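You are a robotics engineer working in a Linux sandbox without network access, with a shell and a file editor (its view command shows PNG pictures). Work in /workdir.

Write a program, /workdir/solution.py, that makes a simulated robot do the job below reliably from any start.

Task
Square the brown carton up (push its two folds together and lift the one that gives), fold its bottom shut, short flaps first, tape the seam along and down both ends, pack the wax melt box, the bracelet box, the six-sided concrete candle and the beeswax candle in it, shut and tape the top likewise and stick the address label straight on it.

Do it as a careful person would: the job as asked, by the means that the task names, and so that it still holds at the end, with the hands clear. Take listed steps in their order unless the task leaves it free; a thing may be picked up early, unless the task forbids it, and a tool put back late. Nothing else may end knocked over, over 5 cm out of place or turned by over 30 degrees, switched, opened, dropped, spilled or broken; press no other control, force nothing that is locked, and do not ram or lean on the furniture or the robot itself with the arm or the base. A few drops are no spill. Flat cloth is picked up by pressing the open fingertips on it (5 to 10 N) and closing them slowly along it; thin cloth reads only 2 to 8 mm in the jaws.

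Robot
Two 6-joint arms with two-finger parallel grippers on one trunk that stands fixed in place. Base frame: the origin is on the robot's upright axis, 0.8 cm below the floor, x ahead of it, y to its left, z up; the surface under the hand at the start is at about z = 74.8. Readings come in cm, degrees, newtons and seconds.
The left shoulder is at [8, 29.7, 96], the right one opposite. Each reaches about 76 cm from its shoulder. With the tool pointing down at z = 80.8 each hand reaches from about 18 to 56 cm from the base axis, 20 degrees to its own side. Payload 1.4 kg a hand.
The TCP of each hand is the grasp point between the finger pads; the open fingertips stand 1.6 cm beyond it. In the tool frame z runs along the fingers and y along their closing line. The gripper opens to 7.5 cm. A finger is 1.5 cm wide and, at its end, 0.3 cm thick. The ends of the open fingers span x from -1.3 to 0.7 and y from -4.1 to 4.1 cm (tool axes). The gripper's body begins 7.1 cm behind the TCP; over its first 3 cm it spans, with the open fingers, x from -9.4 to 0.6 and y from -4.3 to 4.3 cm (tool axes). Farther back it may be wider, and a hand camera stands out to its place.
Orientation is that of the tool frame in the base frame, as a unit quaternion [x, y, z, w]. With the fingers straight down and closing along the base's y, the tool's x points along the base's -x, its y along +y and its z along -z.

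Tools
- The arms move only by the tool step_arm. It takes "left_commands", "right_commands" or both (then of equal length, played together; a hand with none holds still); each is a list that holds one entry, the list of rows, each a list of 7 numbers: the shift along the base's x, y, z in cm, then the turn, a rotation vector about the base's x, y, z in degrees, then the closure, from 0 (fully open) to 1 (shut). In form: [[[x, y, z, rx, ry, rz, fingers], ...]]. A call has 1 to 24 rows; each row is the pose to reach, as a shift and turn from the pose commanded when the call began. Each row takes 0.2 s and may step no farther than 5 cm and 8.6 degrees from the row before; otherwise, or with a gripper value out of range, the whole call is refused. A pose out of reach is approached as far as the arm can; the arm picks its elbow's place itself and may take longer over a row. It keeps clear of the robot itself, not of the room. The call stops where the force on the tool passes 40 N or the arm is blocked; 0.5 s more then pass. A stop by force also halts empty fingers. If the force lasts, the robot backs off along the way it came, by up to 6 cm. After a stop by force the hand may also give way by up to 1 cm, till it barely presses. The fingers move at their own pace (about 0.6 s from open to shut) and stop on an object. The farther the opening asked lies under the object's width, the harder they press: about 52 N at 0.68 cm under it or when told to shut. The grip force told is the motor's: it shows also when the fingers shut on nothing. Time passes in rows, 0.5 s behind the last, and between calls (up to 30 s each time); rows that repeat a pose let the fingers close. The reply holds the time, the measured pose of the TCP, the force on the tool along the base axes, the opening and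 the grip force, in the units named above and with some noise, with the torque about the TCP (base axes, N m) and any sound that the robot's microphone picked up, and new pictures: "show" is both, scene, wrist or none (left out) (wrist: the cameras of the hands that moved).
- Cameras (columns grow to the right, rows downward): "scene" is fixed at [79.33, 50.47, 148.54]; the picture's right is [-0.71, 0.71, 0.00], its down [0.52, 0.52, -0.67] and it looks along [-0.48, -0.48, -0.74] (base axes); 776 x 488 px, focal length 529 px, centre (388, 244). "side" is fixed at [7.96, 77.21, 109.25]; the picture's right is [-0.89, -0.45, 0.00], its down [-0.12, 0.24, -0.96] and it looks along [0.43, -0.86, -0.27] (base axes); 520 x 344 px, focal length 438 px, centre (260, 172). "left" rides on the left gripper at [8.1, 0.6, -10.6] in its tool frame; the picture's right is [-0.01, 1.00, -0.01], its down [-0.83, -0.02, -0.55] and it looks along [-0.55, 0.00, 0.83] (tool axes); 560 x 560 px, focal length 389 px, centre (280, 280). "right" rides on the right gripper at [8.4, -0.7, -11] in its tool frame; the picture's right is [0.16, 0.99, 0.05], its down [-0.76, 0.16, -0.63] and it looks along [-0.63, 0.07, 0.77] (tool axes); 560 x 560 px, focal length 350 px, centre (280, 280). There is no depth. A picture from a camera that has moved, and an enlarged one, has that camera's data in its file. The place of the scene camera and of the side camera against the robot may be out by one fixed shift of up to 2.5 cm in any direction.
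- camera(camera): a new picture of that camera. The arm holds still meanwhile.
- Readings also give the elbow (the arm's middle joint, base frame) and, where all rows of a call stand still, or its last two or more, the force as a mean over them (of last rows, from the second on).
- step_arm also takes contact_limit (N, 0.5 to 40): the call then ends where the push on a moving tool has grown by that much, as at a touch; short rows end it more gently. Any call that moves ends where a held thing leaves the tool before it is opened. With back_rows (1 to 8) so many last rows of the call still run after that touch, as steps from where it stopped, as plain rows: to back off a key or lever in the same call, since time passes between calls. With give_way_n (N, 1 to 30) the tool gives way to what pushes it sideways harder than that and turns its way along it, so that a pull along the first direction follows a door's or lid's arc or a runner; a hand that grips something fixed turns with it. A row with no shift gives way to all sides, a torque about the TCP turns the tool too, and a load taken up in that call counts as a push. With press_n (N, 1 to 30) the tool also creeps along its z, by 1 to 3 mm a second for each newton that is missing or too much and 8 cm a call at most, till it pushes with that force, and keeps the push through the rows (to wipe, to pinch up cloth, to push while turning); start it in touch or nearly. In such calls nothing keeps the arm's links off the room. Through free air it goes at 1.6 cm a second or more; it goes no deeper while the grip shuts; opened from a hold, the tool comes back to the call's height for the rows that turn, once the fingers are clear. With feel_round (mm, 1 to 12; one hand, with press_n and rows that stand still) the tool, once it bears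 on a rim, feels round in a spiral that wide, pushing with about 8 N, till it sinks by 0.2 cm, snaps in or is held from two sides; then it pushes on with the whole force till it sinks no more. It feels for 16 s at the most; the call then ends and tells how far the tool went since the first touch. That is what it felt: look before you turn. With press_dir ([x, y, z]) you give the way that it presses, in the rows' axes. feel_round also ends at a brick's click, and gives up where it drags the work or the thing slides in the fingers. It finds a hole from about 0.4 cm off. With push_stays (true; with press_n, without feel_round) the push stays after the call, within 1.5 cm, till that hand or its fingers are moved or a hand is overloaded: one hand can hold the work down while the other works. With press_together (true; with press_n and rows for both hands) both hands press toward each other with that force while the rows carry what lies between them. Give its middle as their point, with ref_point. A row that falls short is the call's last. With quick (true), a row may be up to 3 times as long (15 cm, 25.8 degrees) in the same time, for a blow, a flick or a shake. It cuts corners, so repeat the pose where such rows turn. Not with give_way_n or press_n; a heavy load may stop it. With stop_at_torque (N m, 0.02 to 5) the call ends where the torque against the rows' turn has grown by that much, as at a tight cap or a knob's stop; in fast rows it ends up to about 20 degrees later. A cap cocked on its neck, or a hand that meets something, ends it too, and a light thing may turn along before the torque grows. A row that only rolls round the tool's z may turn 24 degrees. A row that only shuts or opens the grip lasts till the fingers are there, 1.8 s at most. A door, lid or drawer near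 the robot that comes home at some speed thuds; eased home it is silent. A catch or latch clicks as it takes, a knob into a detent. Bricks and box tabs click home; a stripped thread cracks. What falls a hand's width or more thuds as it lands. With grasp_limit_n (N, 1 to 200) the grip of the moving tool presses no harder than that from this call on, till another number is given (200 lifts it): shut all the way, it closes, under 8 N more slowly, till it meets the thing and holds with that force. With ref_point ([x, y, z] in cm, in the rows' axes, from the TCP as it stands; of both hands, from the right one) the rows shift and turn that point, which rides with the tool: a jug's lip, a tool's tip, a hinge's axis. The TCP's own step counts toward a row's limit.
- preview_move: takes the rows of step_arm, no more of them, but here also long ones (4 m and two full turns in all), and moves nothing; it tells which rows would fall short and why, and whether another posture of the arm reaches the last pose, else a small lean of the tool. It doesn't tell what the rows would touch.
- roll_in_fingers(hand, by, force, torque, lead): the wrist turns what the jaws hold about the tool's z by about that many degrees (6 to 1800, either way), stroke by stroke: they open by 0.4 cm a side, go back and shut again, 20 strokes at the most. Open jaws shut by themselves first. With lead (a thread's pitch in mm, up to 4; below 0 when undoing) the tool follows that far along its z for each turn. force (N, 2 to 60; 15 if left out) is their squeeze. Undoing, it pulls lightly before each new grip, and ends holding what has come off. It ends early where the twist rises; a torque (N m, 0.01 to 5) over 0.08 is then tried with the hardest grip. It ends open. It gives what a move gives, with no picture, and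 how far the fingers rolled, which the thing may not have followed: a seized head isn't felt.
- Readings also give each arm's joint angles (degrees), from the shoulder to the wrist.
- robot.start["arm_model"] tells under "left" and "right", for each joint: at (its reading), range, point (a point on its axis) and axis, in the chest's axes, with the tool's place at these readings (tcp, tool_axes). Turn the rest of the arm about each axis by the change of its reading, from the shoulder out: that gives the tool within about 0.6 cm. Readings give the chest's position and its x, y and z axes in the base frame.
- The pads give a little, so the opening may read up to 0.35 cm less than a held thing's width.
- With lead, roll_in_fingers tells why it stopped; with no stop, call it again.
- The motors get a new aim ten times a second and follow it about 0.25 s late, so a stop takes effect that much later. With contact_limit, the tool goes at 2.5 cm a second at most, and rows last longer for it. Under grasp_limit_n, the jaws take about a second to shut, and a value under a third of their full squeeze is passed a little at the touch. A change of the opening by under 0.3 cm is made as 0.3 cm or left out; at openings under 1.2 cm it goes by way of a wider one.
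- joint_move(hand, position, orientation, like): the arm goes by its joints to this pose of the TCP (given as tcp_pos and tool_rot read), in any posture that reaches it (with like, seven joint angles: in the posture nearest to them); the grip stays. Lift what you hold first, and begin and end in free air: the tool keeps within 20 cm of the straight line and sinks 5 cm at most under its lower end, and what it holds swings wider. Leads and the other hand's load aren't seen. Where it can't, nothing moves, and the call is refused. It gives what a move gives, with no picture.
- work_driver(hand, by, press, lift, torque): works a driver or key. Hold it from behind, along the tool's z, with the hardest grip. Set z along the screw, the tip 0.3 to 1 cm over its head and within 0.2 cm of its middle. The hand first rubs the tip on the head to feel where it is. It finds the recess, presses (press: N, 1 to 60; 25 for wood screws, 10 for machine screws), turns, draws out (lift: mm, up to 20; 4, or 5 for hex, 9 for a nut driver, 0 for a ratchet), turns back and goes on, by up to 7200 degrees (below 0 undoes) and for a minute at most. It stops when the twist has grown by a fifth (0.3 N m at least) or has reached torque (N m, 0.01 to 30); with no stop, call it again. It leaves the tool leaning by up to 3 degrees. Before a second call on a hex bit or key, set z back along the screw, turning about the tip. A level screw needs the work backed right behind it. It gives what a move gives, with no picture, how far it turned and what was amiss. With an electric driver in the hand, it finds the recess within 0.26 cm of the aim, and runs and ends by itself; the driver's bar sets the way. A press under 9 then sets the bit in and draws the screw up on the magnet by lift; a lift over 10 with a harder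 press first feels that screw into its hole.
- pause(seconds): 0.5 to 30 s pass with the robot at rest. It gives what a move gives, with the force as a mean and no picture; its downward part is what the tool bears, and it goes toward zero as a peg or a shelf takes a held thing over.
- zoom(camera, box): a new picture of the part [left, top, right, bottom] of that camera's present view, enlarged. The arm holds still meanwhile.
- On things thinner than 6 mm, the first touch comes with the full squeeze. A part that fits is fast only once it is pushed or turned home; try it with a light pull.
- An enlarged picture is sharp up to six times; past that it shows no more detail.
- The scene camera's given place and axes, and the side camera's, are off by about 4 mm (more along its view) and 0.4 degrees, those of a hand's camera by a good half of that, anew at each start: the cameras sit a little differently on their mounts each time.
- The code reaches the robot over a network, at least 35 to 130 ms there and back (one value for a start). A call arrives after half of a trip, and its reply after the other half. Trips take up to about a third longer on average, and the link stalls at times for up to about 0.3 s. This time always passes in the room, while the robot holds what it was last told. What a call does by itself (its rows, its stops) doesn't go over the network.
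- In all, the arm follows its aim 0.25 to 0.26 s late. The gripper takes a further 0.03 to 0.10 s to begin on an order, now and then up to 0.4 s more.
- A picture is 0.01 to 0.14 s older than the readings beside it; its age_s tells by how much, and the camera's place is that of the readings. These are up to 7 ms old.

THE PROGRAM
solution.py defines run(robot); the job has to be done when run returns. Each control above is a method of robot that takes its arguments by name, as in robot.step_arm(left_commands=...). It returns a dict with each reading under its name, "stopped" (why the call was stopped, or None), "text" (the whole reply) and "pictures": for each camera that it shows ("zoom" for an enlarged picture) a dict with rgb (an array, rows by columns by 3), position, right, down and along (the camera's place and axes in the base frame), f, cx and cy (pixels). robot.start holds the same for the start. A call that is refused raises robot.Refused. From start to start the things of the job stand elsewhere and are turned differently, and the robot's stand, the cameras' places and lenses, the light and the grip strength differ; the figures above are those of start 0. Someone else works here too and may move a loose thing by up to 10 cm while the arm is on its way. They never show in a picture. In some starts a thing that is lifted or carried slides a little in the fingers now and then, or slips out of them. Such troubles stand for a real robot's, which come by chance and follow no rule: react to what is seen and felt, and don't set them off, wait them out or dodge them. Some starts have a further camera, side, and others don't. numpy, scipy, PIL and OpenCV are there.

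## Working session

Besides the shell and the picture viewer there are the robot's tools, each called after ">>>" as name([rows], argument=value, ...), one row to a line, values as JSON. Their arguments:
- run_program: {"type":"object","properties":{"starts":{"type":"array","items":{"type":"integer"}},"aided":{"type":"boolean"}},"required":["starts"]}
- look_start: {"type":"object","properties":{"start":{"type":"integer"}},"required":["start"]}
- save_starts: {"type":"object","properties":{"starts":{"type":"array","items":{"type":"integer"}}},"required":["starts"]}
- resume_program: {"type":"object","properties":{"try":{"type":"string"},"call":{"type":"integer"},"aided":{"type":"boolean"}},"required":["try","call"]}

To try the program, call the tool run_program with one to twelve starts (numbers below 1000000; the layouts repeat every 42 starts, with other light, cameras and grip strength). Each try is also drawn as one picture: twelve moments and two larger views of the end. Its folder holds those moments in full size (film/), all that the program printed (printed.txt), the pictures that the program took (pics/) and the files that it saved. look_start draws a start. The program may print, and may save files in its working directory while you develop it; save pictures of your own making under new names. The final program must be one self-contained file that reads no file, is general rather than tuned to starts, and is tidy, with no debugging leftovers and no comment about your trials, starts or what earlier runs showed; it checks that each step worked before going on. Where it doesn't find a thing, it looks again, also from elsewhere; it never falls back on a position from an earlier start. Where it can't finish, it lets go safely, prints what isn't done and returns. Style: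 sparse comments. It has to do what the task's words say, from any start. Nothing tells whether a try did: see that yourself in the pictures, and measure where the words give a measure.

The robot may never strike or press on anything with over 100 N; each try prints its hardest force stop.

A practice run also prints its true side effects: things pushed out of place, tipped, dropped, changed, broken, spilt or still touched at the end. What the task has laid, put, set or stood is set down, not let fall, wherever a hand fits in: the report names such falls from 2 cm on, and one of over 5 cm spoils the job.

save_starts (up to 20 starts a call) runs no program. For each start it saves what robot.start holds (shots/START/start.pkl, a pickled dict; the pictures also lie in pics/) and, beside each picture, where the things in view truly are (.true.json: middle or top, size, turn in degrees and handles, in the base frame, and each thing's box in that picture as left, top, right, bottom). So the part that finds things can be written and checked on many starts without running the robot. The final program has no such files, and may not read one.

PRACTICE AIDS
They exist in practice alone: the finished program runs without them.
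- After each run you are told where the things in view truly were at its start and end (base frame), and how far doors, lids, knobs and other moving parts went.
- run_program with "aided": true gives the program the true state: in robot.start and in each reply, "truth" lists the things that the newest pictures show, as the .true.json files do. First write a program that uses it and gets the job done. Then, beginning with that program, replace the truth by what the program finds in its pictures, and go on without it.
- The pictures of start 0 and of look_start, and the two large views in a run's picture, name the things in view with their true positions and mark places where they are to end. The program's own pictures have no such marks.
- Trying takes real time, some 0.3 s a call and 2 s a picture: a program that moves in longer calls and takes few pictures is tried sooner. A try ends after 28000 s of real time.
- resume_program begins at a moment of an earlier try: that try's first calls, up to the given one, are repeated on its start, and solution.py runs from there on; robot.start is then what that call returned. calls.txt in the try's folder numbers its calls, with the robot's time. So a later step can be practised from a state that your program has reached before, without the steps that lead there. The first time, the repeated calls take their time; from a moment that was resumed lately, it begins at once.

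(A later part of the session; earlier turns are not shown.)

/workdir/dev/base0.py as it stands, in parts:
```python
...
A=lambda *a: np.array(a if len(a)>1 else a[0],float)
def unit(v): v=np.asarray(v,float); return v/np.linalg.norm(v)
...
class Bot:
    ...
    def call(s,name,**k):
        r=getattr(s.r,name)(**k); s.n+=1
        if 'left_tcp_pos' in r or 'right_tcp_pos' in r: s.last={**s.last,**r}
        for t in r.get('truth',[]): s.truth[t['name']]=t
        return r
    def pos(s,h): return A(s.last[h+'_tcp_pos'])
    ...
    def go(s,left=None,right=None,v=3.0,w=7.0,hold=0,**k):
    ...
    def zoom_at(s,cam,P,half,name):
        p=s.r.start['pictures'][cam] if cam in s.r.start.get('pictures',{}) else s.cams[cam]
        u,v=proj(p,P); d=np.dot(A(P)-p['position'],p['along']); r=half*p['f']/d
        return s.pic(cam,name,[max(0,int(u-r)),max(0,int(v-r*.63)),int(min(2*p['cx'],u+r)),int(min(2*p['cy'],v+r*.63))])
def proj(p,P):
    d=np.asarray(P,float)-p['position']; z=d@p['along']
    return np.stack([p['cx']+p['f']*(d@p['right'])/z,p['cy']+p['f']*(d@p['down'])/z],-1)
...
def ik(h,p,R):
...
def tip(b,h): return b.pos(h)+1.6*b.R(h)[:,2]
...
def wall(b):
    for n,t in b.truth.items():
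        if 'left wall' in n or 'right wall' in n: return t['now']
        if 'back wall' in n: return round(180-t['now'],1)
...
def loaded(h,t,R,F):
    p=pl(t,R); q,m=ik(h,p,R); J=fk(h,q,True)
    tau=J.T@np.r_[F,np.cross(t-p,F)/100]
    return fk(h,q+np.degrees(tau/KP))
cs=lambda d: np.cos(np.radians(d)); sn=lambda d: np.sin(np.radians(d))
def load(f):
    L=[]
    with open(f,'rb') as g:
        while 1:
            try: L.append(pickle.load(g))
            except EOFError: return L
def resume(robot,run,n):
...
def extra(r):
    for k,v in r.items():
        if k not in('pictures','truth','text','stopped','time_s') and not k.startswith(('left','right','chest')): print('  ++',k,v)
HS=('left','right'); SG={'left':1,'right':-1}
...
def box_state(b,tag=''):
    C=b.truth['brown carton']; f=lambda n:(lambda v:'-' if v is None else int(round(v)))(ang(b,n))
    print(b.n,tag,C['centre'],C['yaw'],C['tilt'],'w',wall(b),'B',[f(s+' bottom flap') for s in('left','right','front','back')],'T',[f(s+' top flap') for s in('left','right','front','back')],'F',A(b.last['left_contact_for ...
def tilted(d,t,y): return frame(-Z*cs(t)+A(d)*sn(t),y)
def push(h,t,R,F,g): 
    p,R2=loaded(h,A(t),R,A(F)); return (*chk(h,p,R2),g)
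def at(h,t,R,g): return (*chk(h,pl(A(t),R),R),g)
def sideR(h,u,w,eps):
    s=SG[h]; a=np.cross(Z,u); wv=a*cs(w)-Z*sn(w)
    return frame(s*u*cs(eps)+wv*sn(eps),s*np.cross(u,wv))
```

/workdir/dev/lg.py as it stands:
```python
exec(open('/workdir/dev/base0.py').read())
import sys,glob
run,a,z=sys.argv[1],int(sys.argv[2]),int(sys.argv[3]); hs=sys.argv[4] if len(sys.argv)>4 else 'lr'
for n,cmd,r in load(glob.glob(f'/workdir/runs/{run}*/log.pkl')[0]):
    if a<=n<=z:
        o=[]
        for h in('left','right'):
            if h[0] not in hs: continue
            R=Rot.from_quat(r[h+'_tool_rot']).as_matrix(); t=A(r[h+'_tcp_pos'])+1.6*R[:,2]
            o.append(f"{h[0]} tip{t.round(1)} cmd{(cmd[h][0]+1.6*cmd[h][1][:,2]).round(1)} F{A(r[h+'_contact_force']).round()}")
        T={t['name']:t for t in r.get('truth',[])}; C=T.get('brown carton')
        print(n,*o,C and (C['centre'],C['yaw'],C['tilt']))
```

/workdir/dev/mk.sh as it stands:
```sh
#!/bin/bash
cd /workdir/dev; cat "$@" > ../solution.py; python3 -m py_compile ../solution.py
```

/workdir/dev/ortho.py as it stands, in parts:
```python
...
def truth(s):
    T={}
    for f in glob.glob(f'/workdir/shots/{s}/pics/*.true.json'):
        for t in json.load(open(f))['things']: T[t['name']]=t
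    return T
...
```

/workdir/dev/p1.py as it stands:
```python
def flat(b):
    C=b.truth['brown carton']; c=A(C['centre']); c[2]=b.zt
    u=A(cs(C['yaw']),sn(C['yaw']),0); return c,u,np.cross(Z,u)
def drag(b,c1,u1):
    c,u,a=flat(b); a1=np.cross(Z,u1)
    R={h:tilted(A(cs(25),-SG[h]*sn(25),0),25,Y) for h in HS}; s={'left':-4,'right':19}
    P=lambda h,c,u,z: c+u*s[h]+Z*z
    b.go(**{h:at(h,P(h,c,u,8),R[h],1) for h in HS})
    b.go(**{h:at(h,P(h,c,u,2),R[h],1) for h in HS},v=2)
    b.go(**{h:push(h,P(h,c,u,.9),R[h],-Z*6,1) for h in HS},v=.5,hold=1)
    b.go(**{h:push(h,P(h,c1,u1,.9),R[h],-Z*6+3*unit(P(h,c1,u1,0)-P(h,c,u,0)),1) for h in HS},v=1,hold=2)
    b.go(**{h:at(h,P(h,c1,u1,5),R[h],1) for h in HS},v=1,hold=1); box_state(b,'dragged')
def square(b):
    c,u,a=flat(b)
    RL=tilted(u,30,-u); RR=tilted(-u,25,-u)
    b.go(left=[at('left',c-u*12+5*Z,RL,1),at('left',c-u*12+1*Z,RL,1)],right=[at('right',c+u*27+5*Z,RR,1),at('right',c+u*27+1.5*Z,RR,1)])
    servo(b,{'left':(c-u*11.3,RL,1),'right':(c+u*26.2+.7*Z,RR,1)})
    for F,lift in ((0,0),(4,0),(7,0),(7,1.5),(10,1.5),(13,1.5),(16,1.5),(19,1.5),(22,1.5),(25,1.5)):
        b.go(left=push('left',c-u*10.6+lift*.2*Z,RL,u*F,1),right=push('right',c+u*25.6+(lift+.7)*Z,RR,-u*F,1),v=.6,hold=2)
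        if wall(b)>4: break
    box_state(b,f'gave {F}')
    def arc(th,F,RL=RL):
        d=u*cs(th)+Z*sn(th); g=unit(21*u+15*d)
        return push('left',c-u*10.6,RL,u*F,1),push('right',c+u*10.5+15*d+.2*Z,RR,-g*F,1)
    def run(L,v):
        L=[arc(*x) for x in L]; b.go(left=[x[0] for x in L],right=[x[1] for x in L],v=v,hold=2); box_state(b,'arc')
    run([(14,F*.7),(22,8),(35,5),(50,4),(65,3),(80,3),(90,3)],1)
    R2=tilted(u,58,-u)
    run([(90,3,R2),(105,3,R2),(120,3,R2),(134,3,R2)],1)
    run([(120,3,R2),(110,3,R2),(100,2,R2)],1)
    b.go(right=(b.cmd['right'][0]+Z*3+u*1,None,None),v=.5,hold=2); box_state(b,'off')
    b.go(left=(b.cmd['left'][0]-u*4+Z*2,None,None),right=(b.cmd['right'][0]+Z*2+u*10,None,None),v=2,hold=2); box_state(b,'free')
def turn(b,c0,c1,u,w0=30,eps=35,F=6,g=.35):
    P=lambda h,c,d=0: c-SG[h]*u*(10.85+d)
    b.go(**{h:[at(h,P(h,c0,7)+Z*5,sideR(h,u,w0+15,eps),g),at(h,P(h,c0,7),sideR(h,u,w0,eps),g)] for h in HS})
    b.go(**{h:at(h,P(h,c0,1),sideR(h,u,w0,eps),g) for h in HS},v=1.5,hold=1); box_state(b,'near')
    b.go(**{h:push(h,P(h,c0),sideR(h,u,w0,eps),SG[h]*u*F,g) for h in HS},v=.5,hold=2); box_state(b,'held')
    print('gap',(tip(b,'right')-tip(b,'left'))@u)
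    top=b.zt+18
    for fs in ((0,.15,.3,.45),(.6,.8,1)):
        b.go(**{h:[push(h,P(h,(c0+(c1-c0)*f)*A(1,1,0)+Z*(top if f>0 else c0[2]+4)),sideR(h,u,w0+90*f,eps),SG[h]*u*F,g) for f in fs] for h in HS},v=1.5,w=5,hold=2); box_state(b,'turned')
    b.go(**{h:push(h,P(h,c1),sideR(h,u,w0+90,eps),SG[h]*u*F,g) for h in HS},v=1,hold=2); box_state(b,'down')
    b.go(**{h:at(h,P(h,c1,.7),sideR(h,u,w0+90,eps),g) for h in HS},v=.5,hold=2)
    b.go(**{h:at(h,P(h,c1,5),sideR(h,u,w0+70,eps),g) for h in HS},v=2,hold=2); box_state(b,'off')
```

>>> run_program(starts=[0], aided=true)

```text
start 0: the program ran to its end; ended at 24 s after 14 calls; force stops 0; side effects: none; picture: runs/021_start0/film.png
truly, at the start (base frame, cm): brown carton middle [42.5, 2.2, 75.0], turned -105.0 degrees; wax melt box middle [27.2, 27.2, 76.1], turned -126.0 degrees; brown carton inside top [37.9, 3.4, 82.6], turned -105.0 degrees; bracelet box middle [52.2, 29.0, 76.2], turned 141.0 degrees; six-sided concrete candle middle [38.9, 31.5, 77.0], turned 159.0 degrees; beeswax candle middle [33.1, 36.9, 78.6], turned -90.0 degrees; address label middle [43.3, -48.4, 82.3], turned -105.0 degrees; brown carton back bottom flap middle [29.7, -9.9, 75.9], turned to 0.0 degrees (shut 90.0, open 0.0); brown carton right bottom flap middle [29.3, -12.9, 75.2], turned to -0.0 degrees (shut 90.0, open 0.0); brown carton back wall middle [38.6, -12.3, 75.9], turned to 178.0 degrees (shut 90.0, open 0.0); brown carton front bottom flap middle [33.7, 4.5, 75.0], turned to 0.0 degrees (shut 90.0, open 0.0); brown carton left bottom flap middle [34.8, 7.4, 75.6], turned to 0.0 degrees (shut 90.0, open 0.0); brown carton left wall middle [43.3, 5.1, 75.6], turned to 2.0 degrees (shut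 90.0, open 0.0); brown carton back top flap middle [47.4, -14.7, 75.9], turned to 0.0 degrees (shut 90.0, open 0.0); brown carton front top flap middle [51.3, -0.2, 75.0], turned to 0.0 degrees (shut 90.0, open 0.0); brown carton left top flap middle [51.7, 2.8, 75.6], turned to 0.0 degrees (shut 90.0, open 0.0)
truly, at the end (base frame, cm): brown carton middle [43.8, 6.3, 75.0], turned -97.0 degrees; wax melt box middle [27.2, 27.2, 76.1], turned -126.0 degrees; brown carton inside top [39.1, 6.9, 82.6], turned -97.0 degrees; bracelet box middle [52.2, 29.0, 76.2], turned 141.0 degrees; six-sided concrete candle middle [38.9, 31.5, 77.0], turned 159.0 degrees; beeswax candle middle [33.1, 36.9, 78.6], turned -90.0 degrees; address label middle [43.3, -48.4, 82.3], turned -105.0 degrees; brown carton back wall middle [41.8, -8.5, 75.9], turned to 178.0 degrees (shut 90.0, open 0.0); brown carton left wall middle [44.2, 9.3, 75.6], turned to 2.0 degrees (shut 90.0, open 0.0); brown carton back top flap middle [50.9, -9.7, 75.9], turned to 0.0 degrees (shut 90.0, open 0.0); brown carton left bottom flap middle [35.5, 10.5, 75.6], turned to 0.0 degrees (shut 90.0, open 0.0); brown carton left top flap middle [52.8, 8.2, 75.6], turned to 0.0 degrees (shut 90.0, open 0.0); brown carton front bottom flap middle [34.7, 7.5, 75.0], turned to 0.0 degrees (shut 90.0, open 0.0); brown carton back bottom flap middle [32.8, -7.3, 75.9], turned to 0.0 degrees (shut 90.0, open 0.0); brown carton right bottom flap middle [32.8, -10.4, 75.2], turned to -0.0 degrees (shut 90.0, open 0.0); brown carton front top flap middle [52.8, 5.1, 75.0], turned to 0.0 degrees (shut 90.0, open 0.0)
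truly, parts that move: brown carton back bottom flap turns from 90 (shut) to 0 (open) degrees: 0 at the start, 0 to 0 on the way, 0 at the end; brown carton right bottom flap turns from 90 (shut) to 0 (open) degrees: -0 at the start, -0 to -0 on the way, -0 at the end; brown carton back wall turns from 90 (shut) to 0 (open) degrees: 178 at the start, 178 to 178 on the way, 178 at the end; brown carton front bottom flap turns from 90 (shut) to 0 (open) degrees: 0 at the start, 0 to 0 on the way, 0 at the end; brown carton left bottom flap turns from 90 (shut) to 0 (open) degrees: 0 at the start, 0 to 0 on the way, 0 at the end; brown carton left wall turns from 90 (shut) to 0 (open) degrees: 2 at the start, 2 to 2 on the way, 2 at the end; brown carton back top flap turns from 90 (shut) to 0 (open) degrees: 0 at the start, 0 to 0 on the way, 0 at the end; brown carton front top flap turns from 90 (shut) to 0 (open) degrees: 0 at the start, 0 to 0 on the way, 0 at the end
]
left_grip_width: 0.0
left_grip_force: 40.0
left_joint angles: [30.2, 48.2, 0.0, 83.8, 38.5, 90.9, 29.4]
left_elbow: [24.71, 19.1, 113.62]
right_tcp_pos: [37.72, -14.26, 77.62]
right_tool_rot: [0.002, 0.996, 0.035, 0.079]
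right_contact_force: [-2.5, -0.6, 13.6]
right_mean force: [-0.82, 0.34, 6.3]
right_torque: [-0.13, 0.05, -0.09]
right_grip_width: 0.0
right_grip_force: 35.9
right_joint angles: [23.5, 32.1, 0.0, 112.1, 25.9, 89.9, 23.7]
right_elbow: [20.68, -23.59, 118.4]
left joints allow a turn about the tool's z of: [150.0, -90.0]
right joints allow a turn about the tool's z of: [90.0, -150.0]
chest position: [-0.01, 0.01, 96.01]
chest axes: [[1.0, 0.0, 0.0003], [0.0, 1.0, -0.0001], [-0.0
9  l p [43.14  6.19 77.31] e [-0.14  0.01 -1.07] er [ 0.3  0.3 -0.3] F [-4.6  3.4  7.8] w 0.0 40.0 q [30. 48. 84. 38. 91. 29.]
9  r p [ 37.72 -14.26  77.62] e [-0.13  0.08 -0.76] er [-0.1  0.  -0.6] F [-2.5 -0.6 13.6] w 0.0 35.9 q [ 24.  32. 112.  26.  90.  24.]
10  l p [43.6   8.14 77.04] e [ 0.08 -1.54 -1.34] er [-3.6  0.4  1. ] F [ 2.6 -5.3  8.3] w 0.0 40.1 q [26. 46. 89. 34. 87. 28.]
10  r p [ 39.65 -12.2   77.72] e [-1.13 -0.83 -0.66] er [-2.1  2.5  0.9] F [-7.3 -5.2  8. ] w 0.0 35.5 q [ 26.  39. 100.  34.  91.  24.]
10  [43.0, 3.5, 75.0] -102.0 0 w 2.0 B [0, 0, 0, 0] T [0, '-', 0, 0] F [ 3. -5.  8.] [-7. -5.  8.]
11  l p [44.06 11.21 76.98] e [ 0.31 -1.91 -1.4 ] er [-4.5 -0.2  1. ] F [ 4.  -6.1  7.3] w 0.0 40.1 q [22. 44. 93. 31. 86. 24.]
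11  r p [42.71 -8.99 77.71] e [-1.04 -0.87 -0.67] er [-2.1  2.3  1.1] F [-7.8 -7.2  7.2] w 0.0 35.4 q [28. 46. 86. 41. 91. 26.]
11  [43.8, 6.3, 75.0] -98.0 0 w 2.0 B [0, 0, 0, 0] T [0, '-', 0, 0] F [ 4. -6.  7.] [-8. -7.  7.]
12  l p [43.59 12.89 80.1 ] e [-0.16 -0.23 -2.28] er [-0.3  0.4  0.3] F [ 0.6 -1.2 -3.2] w 0.0 40.2 q [22. 40. 92. 39. 89. 22.]
12  r p [43.7  -8.44 81.06] e [-0.05 -0.32 -1.32] er [-0.6 -0.2  0.5] F [ 0.7  0.1 -4. ] w 0.0 35.3 q [28. 43. 84. 43. 91. 27.]
12  [43.8, 6.3, 75.0] -97.0 0 w 2.0 B [0, 0, 0, 0] T [0, '-', 0, 0] F [ 1. -1. -3.] [ 1.  0. -4.]
time_s: 24.0
left_tcp_pos: [43.7, 12.99, 82.1]
left_tool_rot: [-0.001, 0.996, -0.039, 0.076]
left_contact_force: [0.1, -0.5, -3.3]
left_torque: [-0.06, -0.07, 0.05]
left_grip_width: 0.0
left_grip_forc
14  l p [43.7  12.99 82.1 ] e [-0.05 -0.13 -0.28] er [-0.3  0.4  0.4] F [ 0.1 -0.5 -3.3] w 0.0 40.4 q [22. 38. 90. 42. 89. 22.]
14  r p [43.96 -8.31 82.02] e [ 0.21 -0.19 -0.36] er [-0.4 -0.5  0.4] F [ 0.7 -0.5 -4. ] w 0.0 35.5 q [28. 42. 82. 45. 91. 27.]
24.0
```

```bash
cd /workdir
cat > dev/m2.py <<'E'
exec(open('/workdir/dev/base0.py').read())
L=pickle.load(open('/workdir/runs/021_start0/g.pkl','rb')); ims=[]; k=17
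for i,(p,t,R) in enumerate(L):
    ax=R[:,0] if i==0 else R[:,1]; off=0 if i==0 else -4*R[:,0]
    a=-15+np.arange(30*k)/k; z=-27+np.arange(32*k)/k
    G=t+off+a[None,:,None]*ax+z[:,None,None]*R[:,2]
    uv=proj(p,G).astype(np.float32); im=cv2.convertScaleAbs(cv2.remap(p['rgb'],uv[...,0],uv[...,1],1)[...,::-1],alpha=2.0)
    for x in range(-14,15,2):
        for y in range(-26,5,2): cv2.circle(im,(int((x+15)*k),int((y+27)*k)),2 if x%10 and y%10 else 3,(0,255,0) if x and y else (0,0,255),-1)
    ims.append(im)
cv2.imwrite('/workdir/view/a.png',np.hstack(ims))
E
python3 dev/m2.py
```

```text
(no output)
```

View /workdir/view/a.png

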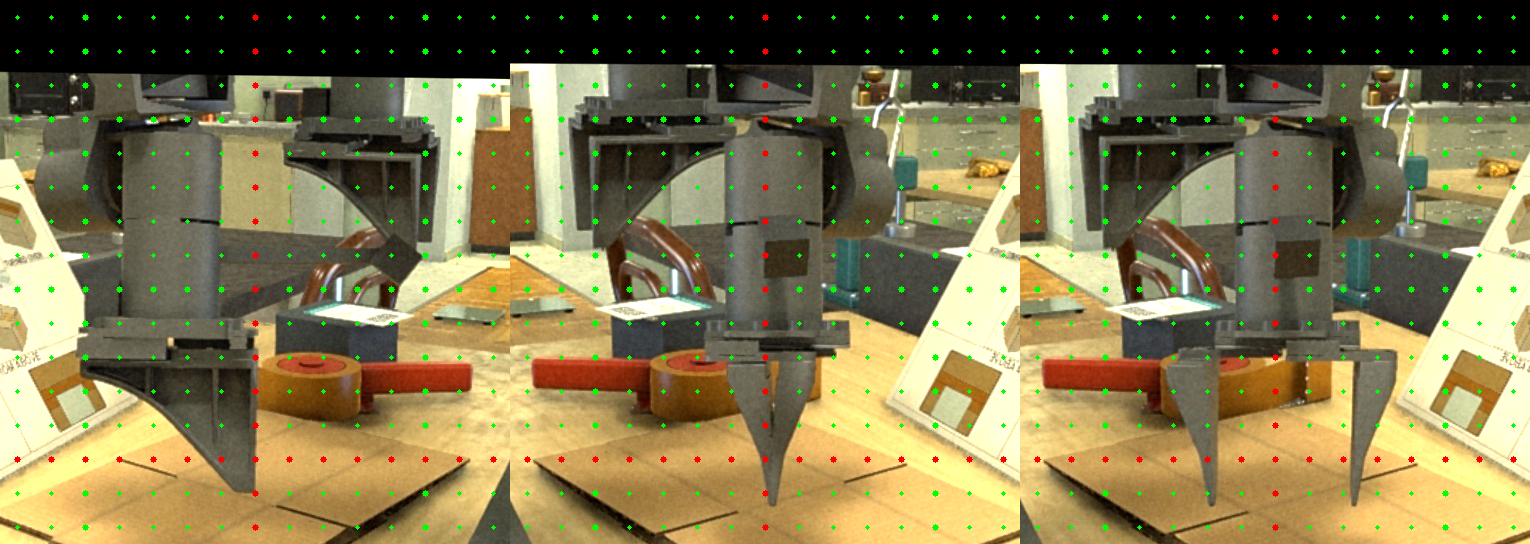

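```bash
cd /workdir
python3 - <<'E'
s=open('/workdir/dev/p1.py').read()
i=s.index('def drag'); j=s.index('def square')
s=s[:i]+'''def resync(b,hs=HS):
    for h in hs: b.call('joint_move',hand=h,position=list(b.cmd[h][0]),orientation=list(Rot.from_matrix(b.cmd[h][1]).as_quat()))
def drag(b,c1,u1):
  for it in range(3):
    c,u,a=flat(b)
    if np.linalg.norm(c-c1)<1.5 and u@u1>cs(3): break
    R={h:tilted(A(cs(25),-SG[h]*sn(25),0),10,Y) for h in HS}; s={'left':-4,'right':17}
    P=lambda h,c,u,z: c+u*s[h]+Z*z
    b.go(**{h:at(h,P(h,c,u,6),R[h],1) for h in HS})
    b.go(**{h:at(h,P(h,c,u,2),R[h],1) for h in HS},v=2,hold=1)
    b.go(**{h:(None,None,1) for h in HS},hold=7,press_n=4,press_dir=[0,0,-1])
    d={h:P(h,c1,u1,0)-P(h,c,u,0) for h in HS}
    b.go(**{h:at(h,P(h,c1,u1,2)+unit(d[h])*min(1.8,2*np.linalg.norm(d[h])),R[h],1) for h in HS},v=.6,hold=1,press_n=4,press_dir=[0,0,-1])
    b.go(**{h:at(h,P(h,c1,u1,7),R[h],1) for h in HS},v=2,hold=1); resync(b); box_state(b,'dragged')
'''+s[j:]
i=s.index('def turn')
s=s[:i]+'''def turn(b,c0,c1,u,u1=None,tall0=False,eps=35,F=6,g=.35):
    u1=u if u1 is None else u1
    P=lambda h,c,u,d=0: c-SG[h]*u*(10.85+d)
    ra,rb=(7.85,12.85) if tall0 else (12.85,7.85)
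    def path(w0,f):
        c=c0+(c1-c0)*f; uu=unit(u+(u1-u)*f)
        c[2]=b.zt+ra*sn(90*f)+rb*cs(90*f)+(2.2 if 0<f<1 else 0)
        return c,uu,w0+90*f
    fs=(0,.01,.15,.3,.45,.6,.75,.88,.99,1)
    def margin(w0):
        return min(ik(h,*loaded(h,P(h,c,uu,d),sideR(h,uu,w,eps),SG[h]*uu*F*(d==0)))[1] for c,uu,w in (path(w0,f) for f in fs) for h in HS for d in (0,3))
    w0=max(range(0,50,3),key=margin); print('w0',w0,margin(w0))
    c0,_,_=path(w0,0); c1,_,_=path(w0,1)
    b.go(**{h:[at(h,P(h,c0,u,6)+Z*7,sideR(h,u,w0+15,eps),g),at(h,P(h,c0,u,4),sideR(h,u,w0,eps),g)] for h in HS})
    b.go(**{h:at(h,P(h,c0,u,1),sideR(h,u,w0,eps),g) for h in HS},v=1.5,hold=1); box_state(b,'near')
    hold=lambda h,f:(lambda c,uu,w:push(h,P(h,c,uu),sideR(h,uu,w,eps),SG[h]*uu*F,g))(*path(w0,f))
    b.go(**{h:hold(h,0) for h in HS},v=.5,hold=2); box_state(b,'held')
    print('gap',(tip(b,'right')-tip(b,'left'))@u)
    for ff in (fs[1:5],fs[5:]):
        b.go(**{h:[hold(h,f) for f in ff] for h in HS},v=1.2,w=5,hold=2); box_state(b,'turned')
    b.go(**{h:at(h,P(h,c1,u1,.7),sideR(h,u1,w0+90,eps),g) for h in HS},v=.5,hold=2)
    b.go(**{h:[at(h,P(h,c1,u1,3),sideR(h,u1,w0+90,eps),g),at(h,P(h,c1,u1,8)+Z*6,sideR(h,u1,60,eps),g)] for h in HS},v=2,hold=2); box_state(b,'off')
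'''
open('/workdir/dev/p1.py','w').write(s)
E
cat > dev/e8.py <<'E'
def run(robot):
    b=Bot(robot); b.zt=b.truth['brown carton']['foot_top_z'][0]
    drag(b,A(45,9,b.zt),-Y)
    square(b); print('CALL',b.n)
    b.zoom_at('scene',A(44,5,85),30,'a')
    c,u,a=flat(b)
    if wall(b)<50: return
    turn(b,c,A(40,5,0),u,-Y)
    b.zoom_at('scene',A(44,5,85),30,'b'); box_state(b); print('CALL',b.n)
E
dev/mk.sh base0.py p1.py e8.py
```

```text
(no output)
```

>>> run_program(starts=[0], aided=true)

```text
start 0: the program ran to its end; ended at 85 s after 44 calls; force stops 0; side effects: none; picture: runs/022_start0/film.png
truly, at the start (base frame, cm): brown carton middle [42.5, 2.2, 75.0], turned -105.0 degrees; wax melt box middle [27.2, 27.2, 76.1], turned -126.0 degrees; brown carton inside top [37.9, 3.4, 82.6], turned -105.0 degrees; bracelet box middle [52.2, 29.0, 76.2], turned 141.0 degrees; six-sided concrete candle middle [38.9, 31.5, 77.0], turned 159.0 degrees; beeswax candle middle [33.1, 36.9, 78.6], turned -90.0 degrees; address label middle [43.3, -48.4, 82.3], turned -105.0 degrees; brown carton back bottom flap middle [29.7, -9.9, 75.9], turned to 0.0 degrees (shut 90.0, open 0.0); brown carton right bottom flap middle [29.3, -12.9, 75.2], turned to -0.0 degrees (shut 90.0, open 0.0); brown carton back wall middle [38.6, -12.3, 75.9], turned to 178.0 degrees (shut 90.0, open 0.0); brown carton front bottom flap middle [33.7, 4.5, 75.0], turned to 0.0 degrees (shut 90.0, open 0.0); brown carton left bottom flap middle [34.8, 7.4, 75.6], turned to 0.0 degrees (shut 90.0, open 0.0); brown carton left wall middle [43.3, 5.1, 75.6], turned to 2.0 degrees (shut 90.0, open 0.0); brown carton back top flap middle [47.4, -14.7, 75.9], turned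 to 0.0 degrees (shut 90.0, open 0.0); brown carton front top flap middle [51.3, -0.2, 75.0], turned to 0.0 degrees (shut 90.0, open 0.0); brown carton left top flap middle [51.7, 2.8, 75.6], turned to 0.0 degrees (shut 90.0, open 0.0)
truly, at the end (base frame, cm): brown carton middle [44.2, 8.2, 75.0], turned -83.0 degrees; wax melt box middle [27.2, 27.2, 76.1], turned -126.0 degrees; brown carton inside top [39.5, 7.6, 82.6], turned -83.0 degrees; bracelet box middle [52.4, 30.2, 76.2], turned 141.0 degrees; six-sided concrete candle middle [38.9, 31.5, 77.0], turned 159.0 degrees; beeswax candle middle [32.7, 37.3, 78.6], turned -90.0 degrees; address label middle [43.3, -48.4, 82.3], turned -105.0 degrees; brown carton back bottom flap middle [36.2, -2.1, 87.1], turned to 0.1 degrees (shut 90.0, open 0.0); brown carton right bottom flap middle [37.3, -7.9, 81.0], turned to 1.3 degrees (shut 90.0, open 0.0); brown carton back wall middle [45.3, -1.0, 87.1], turned to 128.2 degrees (shut 90.0, open 0.0); brown carton right wall middle [46.0, -7.0, 80.9], turned to 51.8 degrees (shut 90.0, open 0.0); brown carton left wall middle [43.5, 14.2, 81.2], turned to 51.8 degrees (shut 90.0, open 0.0); brown carton left bottom flap middle [34.8, 13.2, 81.2], turned to 0.0 degrees (shut 90.0, open 0.0); brown carton left top flap middle [52.2, 15.1, 81.1], turned to 1.2 degrees (shut 90.0, open 0.0); brown carton right top flap middle [54.6, -6.0, 80.9], turned to 0.0 degrees (shut 90.0, open 0.0); brown carton back top flap middle [54.3, 0.1, 87.2], turned to -0.9 degrees (shut 90.0, open 0.0)
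truly, parts that move: brown carton back bottom flap turns from 90 (shut) to 0 (open) degrees: 0 at the start, 0 to 0.1 on the way, 0.1 at the end; brown carton right bottom flap turns from 90 (shut) to 0 (open) degrees: -0 at the start, -0 to 1.3 on the way, 1.3 at the end; brown carton back wall turns from 90 (shut) to 0 (open) degrees: 178 at the start, 45 to 178 on the way, 128.2 at the end; brown carton front bottom flap turns from 90 (shut) to 0 (open) degrees: 0 at the start, 0 to 0.4 on the way, 0.4 at the end; brown carton left bottom flap turns from 90 (shut) to 0 (open) degrees: 0 at the start, 0 to 0 on the way, 0 at the end; brown carton left wall turns from 90 (shut) to 0 (open) degrees: 2 at the start, 2 to 135 on the way, 51.8 at the end; brown carton back top flap turns from 90 (shut) to 0 (open) degrees: 0 at the start, -1.4 to 0 on the way, -0.9 at the end; brown carton front top flap turns from 90 (shut) to 0 (open) degrees: 0 at the start, 0 to 0 on the way, 0 at the end
7 dragged [45.2, 8.1, 75.0] -94.0 0 w 2.0 B [0, 0, 0, 0] T [0, '-', 0, 0] F [ 0. -0. -4.] [ 1.  0. -3.]
14 dragged [45.0, 8.9, 75.0] -90.0 0 w 2.0 B [0, 0, 0, 0] T [0, '-', 0, 0] F [ 1.  1. -3.] [ 1.  0. -3.]
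29 gave 25 [45.0, 8.9, 75.6] -89.0 2 w 2.0 B [0, 0, 0, 0] T [0, '-', 0, 0] F [-4. 19. -0.] [  8. -18.  -1.]
31 arc [44.5, 10.1, 75.0] -88.0 0 w 85.1 B [0, 0, 0, 0] T [0, '-', 0, 0] F [ 2. 10.  4.] [-10.  -6.   3.]
IK!  right [36. 68. 28. 68. 70. 39.] -1
32 arc [44.6, 9.2, 76.1] -89.0 6 w 135.0 B [0, 0, 0, 0] T [4, '-', 0, -1] F [-2.  7. 15.] [  3. -10.  16.]
33 arc [44.6, 9.1, 76.0] -89.0 6 w 106.3 B [0, 0, 0, 0] T [1, '-', 0, -1] F [ 1.  6. 14.] [11.  5.  1.]
34 off [44.9, 8.9, 76.0] -87.0 5 w 76.1 B [0, 0, 0, 0] T [1, '-', 0, -1] F [-2.  2. 15.] [-1.  0. -3.]
35 free [44.9, 9.0, 75.0] -87.0 0 w 74.5 B [0, 0, 0, 0] T [1, '-', 0, -1] F [-6. -4.  2.] [9. 3. 0.]
CALL 35
w0 24 -0.6009632096710362
38 near [44.7, 10.5, 75.0] -87.0 0 w 78.9 B [0, 0, 0, 0] T [1, 0, 0, -1] F [1. 2. 1.] [-2. -2.  4.]
39 held [45.1, 8.9, 75.0] -86.0 0 w 90.2 B [0, 0, 0, 0] T [1, 0, 0, -1] F [-2.  7.  1.] [-1. -8.  6.]
gap 21.666673111061698
40 turned [44.9, 8.4, 77.9] -86.0 16 w 100.6 B [0, 1, 0, 0] T [1, 0, 0, -1] F [-5.  3. -0.] [ 1. -2. -2.]
41 turned [44.2, 8.2, 75.0] -83.0 0 w 47.9 B [0, 1, 0, 0] T [1, 0, 0, -1] F [-0.  1.  2.] [-0.  0.  3.]
43 off [44.2, 8.2, 75.0] -83.0 0 w 51.8 B [0, 1, 0, 0] T [1, 0, 0, -1] F [4. 2. 1.] [-0.  1. -2.]
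44  [44.2, 8.2, 75.0] -83.0 0 w 51.8 B [0, 1, 0, 0] T [1, 0, 0, -1] F [4. 2. 1.] [-0.  1. -2.]
CALL 44
```

```bash
cd /workdir && python3 dev/lg.py 022 38 41; ls runs/022*/film; python3 -c "
import cv2,glob,numpy as np
fs=sorted(glob.glob('runs/022*/film/*.png'))
ims=[cv2.convertScaleAbs(cv2.imread(f),alpha=1.7)[40:440,150:640] for f in fs[6:12]]
cv2.imwrite('view/a.png',np.vstack([np.hstack(ims[:3]),np.hstack(ims[3:])]))"; sed -n 36,43p runs/022*/calls.txt
```

```text
38 l tip[44.2 20.8 82.5] cmd[44.3 20.8 82.6] F[1. 2. 1.] r tip[45.5 -2.9 83.1] cmd[45.5 -2.8 82.6] F[-2. -2.  4.] ([44.7, 10.5, 75.0], -87.0, 0)
39 l tip[44.3 19.7 82.6] cmd[43.6 18.7 83. ] F[-2.  7.  1.] r tip[45.7 -1.9 83.4] cmd[44.6 -0.6 83.3] F[-1. -8.  6.] ([45.1, 8.9, 75.0], -86.0, 0)
40 l tip[42.4 17.5 91.9] cmd[42.  16.9 92. ] F[-5.  3. -0.] r tip[43.8 -2.9 92.6] cmd[42.6 -2.5 92.3] F[ 1. -2. -2.] ([44.9, 8.4, 77.9], -86.0, 16)
41 l tip[40.  14.8 88.5] cmd[40.2 14.8 88.4] F[-0.  1.  2.] r tip[40.  -4.8 88.6] cmd[40.2 -4.8 88.4] F[-0.  0.  3.] ([44.2, 8.2, 75.0], -83.0, 0)
00_0s.png
01_6s.png
02_18s.png
03_23s.png
04_29s.png
05_35s.png
06_50s.png
07_56s.png
08_61s.png
09_69s.png
10_82s.png
11_85s.png
36 63.6 s zoom
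37 69.2 s step_arm
38 70.4 s step_arm
39 72.5 s step_arm
40 75.9 s step_arm
41 79.8 s step_arm
42 81.6 s step_arm
43 84.8 s step_arm
```

View /workdir/view/a.png

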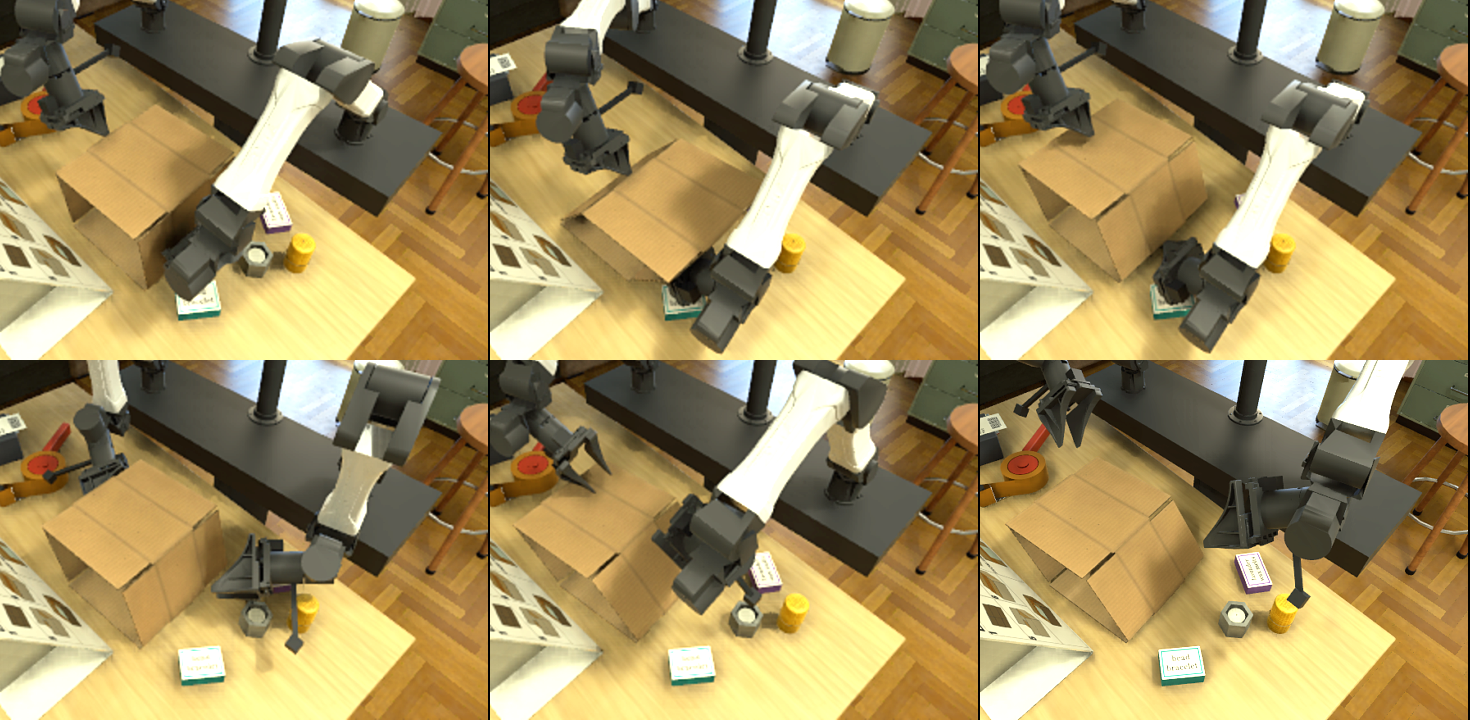

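```bash
cd /workdir && cat > dev/e10.py <<'E'
def run(robot):
    b=resume(robot,'022',39); b.zt=74.8
    def st(tag):
        box_state(b,tag); print('    ',tip(b,'left').round(1),tip(b,'right').round(1),b.last['left_mean force'],b.last['right_mean force'])
    def rows(L,**k):
        ref=(tip(b,'left')+tip(b,'right'))/2-b.pos('right')
        r=b.call('step_arm',left_commands=[[[*map(float,x),.35] for x in L]],right_commands=[[[*map(float,x),.35] for x in L]],press_n=8,press_together=True,ref_point=list(map(float,ref)),**k); extra(r); return r
    r=rows([[0]*6]*8); st('press')
    u=-Y
    for i in range(6):
        dz=[4.5,3,1.5,0,-1,-1.5][i]
        L=[[-.8*f,-.6*f,dz*f,*(-u*15*f)] for f in np.linspace(0,1,7)[1:]]; rows(L+[L[-1]]*2); st(i)
    b.zoom_at('scene',A(44,5,85),30,'b'); print(b.truth['brown carton'])
E
dev/mk.sh base0.py p1.py e10.py
```

```text
(no output)
```

>>> resume_program(try="022_start0", call=39, aided=true)

```text
start 0: the program ran to its end; ended at 89 s after 8 calls; force stops 0; side effects: parcel carton back is still touched; parcel carton front bottom is still touched; picture: runs/023_start0/film.png
truly, at the start (base frame, cm): brown carton middle [42.5, 2.2, 75.0], turned -105.0 degrees; wax melt box middle [27.2, 27.2, 76.1], turned -126.0 degrees; brown carton inside top [37.9, 3.4, 82.6], turned -105.0 degrees; bracelet box middle [52.2, 29.0, 76.2], turned 141.0 degrees; six-sided concrete candle middle [38.9, 31.5, 77.0], turned 159.0 degrees; beeswax candle middle [33.1, 36.9, 78.6], turned -90.0 degrees; address label middle [43.3, -48.4, 82.3], turned -105.0 degrees; brown carton back bottom flap middle [29.7, -9.9, 75.9], turned to 0.0 degrees (shut 90.0, open 0.0); brown carton right bottom flap middle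 [29.3, -12.9, 75.2], turned to -0.0 degrees (shut 90.0, open 0.0); brown carton back wall middle [38.6, -12.3, 75.9], turned to 178.0 degrees (shut 90.0, open 0.0); brown carton front bottom flap middle [33.7, 4.5, 75.0], turned to 0.0 degrees (shut 90.0, open 0.0); brown carton left bottom flap middle [34.8, 7.4, 75.6], turned to 0.0 degrees (shut 90.0, open 0.0); brown carton left wall middle [43.3, 5.1, 75.6], turned to 2.0 degrees (shut 90.0, open 0.0); brown carton back top flap middle [47.4, -14.7, 75.9], turned to 0.0 degrees (shut 90.0, open 0.0); brown carton front top flap middle [51.3, -0.2, 75.0], turned to 0.0 degrees (shut 90.0, open 0.0); brown carton left top flap middle [51.7, 2.8, 75.6], turned to 0.0 degrees (shut 90.0, open 0.0)
truly, at the end (base frame, cm): brown carton middle [43.8, 8.6, 84.8], turned -86.0 degrees; wax melt box middle [27.2, 27.2, 76.1], turned -126.0 degrees; brown carton inside top [39.1, 1.4, 87.4], turned -86.0 degrees; bracelet box middle [52.4, 30.2, 76.2], turned 141.0 degrees; six-sided concrete candle middle [38.9, 31.5, 77.0], turned 159.0 degrees; beeswax candle middle [32.7, 37.3, 78.6], turned -90.0 degrees; address label middle [43.3, -48.4, 82.3], turned -105.0 degrees; brown carton right wall middle [44.0, 1.5, 81.8], turned to 135.0 degrees (shut 90.0, open 0.0); brown carton front bottom flap middle [34.7, 8.2, 84.6], turned to 4.9 degrees (shut 90.0, open 0.0); brown carton right bottom flap middle [35.2, 1.3, 81.6], turned to -1.6 degrees (shut 90.0, open 0.0); brown carton left bottom flap middle [34.7, 9.2, 101.3], turned to 0.7 degrees (shut 90.0, open 0.0); brown carton back wall middle [43.6, 2.2, 98.6], turned to 45.0 degrees (shut 90.0, open 0.0); brown carton left wall middle [43.4, 9.4, 101.5], turned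 to 135.0 degrees (shut 90.0, open 0.0); brown carton back bottom flap middle [34.4, 2.1, 98.4], turned to 0.1 degrees (shut 90.0, open 0.0); brown carton right top flap middle [52.7, 1.7, 82.0], turned to 0.9 degrees (shut 90.0, open 0.0); brown carton back top flap middle [52.7, 2.3, 98.8], turned to -1.0 degrees (shut 90.0, open 0.0)
truly, parts that move: brown carton back bottom flap turns from 90 (shut) to 0 (open) degrees: 0 at the start, 0 to 0.1 on the way, 0.1 at the end; brown carton right bottom flap turns from 90 (shut) to 0 (open) degrees: -0 at the start, -1.6 to 1.4 on the way, -1.6 at the end; brown carton back wall turns from 90 (shut) to 0 (open) degrees: 178 at the start, 45 to 178 on the way, 45 at the end; brown carton front bottom flap turns from 90 (shut) to 0 (open) degrees: 0 at the start, 0 to 4.9 on the way, 4.9 at the end; brown carton left bottom flap turns from 90 (shut) to 0 (open) degrees: 0 at the start, 0 to 0.7 on the way, 0.7 at the end; brown carton left wall turns from 90 (shut) to 0 (open) degrees: 2 at the start, 2 to 135 on the way, 135 at the end; brown carton back top flap turns from 90 (shut) to 0 (open) degrees: 0 at the start, -1.4 to 0 on the way, -1 at the end; brown carton front top flap turns from 90 (shut) to 0 (open) degrees: 0 at the start, 0 to 1.2 on the way, 1.2 at the end
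40 press [45.3, 8.8, 75.0] -86.0 0 w 90.3 B [0, 0, 0, 0] T [1, 0, 0, -1] F [-2. 11.  5.] [ -1. -10.   5.]
     [44.4 19.6 82.6] [45.9 -1.9 83.4] [-1.56, 9.34, 3.09] [-0.82, -10.34, 5.42]
41 0 [44.7, 8.2, 80.1] -88.0 29 w 122.1 B [0, 1, 1, 0] T [1, 0, 1, -1] F [ 1.  1. -4.] [-1. -3. -4.]
     [43.4 17.8 87.2] [44.3 -0.9 87.5] [0.17, 3.37, -3.94] [-0.58, -4.27, -4.74]
42 1 [45.7, 8.7, 83.4] -94.0 54 w 135.0 B [1, 1, 1, 0] T [1, 0, 1, -1] F [ 0. 10.  1.] [-1. -9. -3.]
     [43.  14.9 90.6] [43.5  0.4 89.7] [1.75, 6.29, -1.18] [-0.31, -6.35, -4.11]
43 2 [46.0, 9.5, 84.7] -95.0 69 w 135.0 B [1, 0, 2, 0] T [1, 0, 1, -1] F [-4. 10.  2.] [ -7. -11.  -5.]
     [43.  13.3 92.5] [42.3 -0.1 89.8] [-2.96, 9.14, 2.76] [-4.64, -9.83, -5.07]
44 3 [44.7, 9.0, 84.7] -98.0 67 w 135.0 B [1, -1, 4, 0] T [1, 0, 1, -1] F [-6.  9.  2.] [ -8. -12.  -5.]
     [41.3 12.9 91.9] [41.5 -0.7 89.9] [-4.3, 9.7, 3.32] [-7.14, -12.07, -4.09]
45 4 [44.0, 8.9, 84.6] -92.0 67 w 135.0 B [1, -1, 4, 0] T [1, 0, 1, -1] F [-7.  8.  2.] [ -8. -12.  -5.]
     [39.3 12.5 90.8] [41.  -1.2 89.1] [-6.9, 9.5, 1.92] [-6.85, -11.07, -4.15]
46 5 [43.8, 8.6, 84.8] -86.0 69 w 135.0 B [1, -2, 5, 0] T [1, 0, 1, -1] F [-7.  9.  6.] [ -4. -12.   2.]
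     [37.7 11.8 90. ] [40.2 -1.7 87.9] [-7.12, 9.81, 5.5] [-4.14, -12.87, 1.39]
{'name': 'brown carton', 'centre': [43.8, 8.6, 84.8], 'size': [21.0, 10.6, 0.4], 'yaw': -86.0, 'tilt': 69, 'foot_top_z': [74.8, 94.7]}
```

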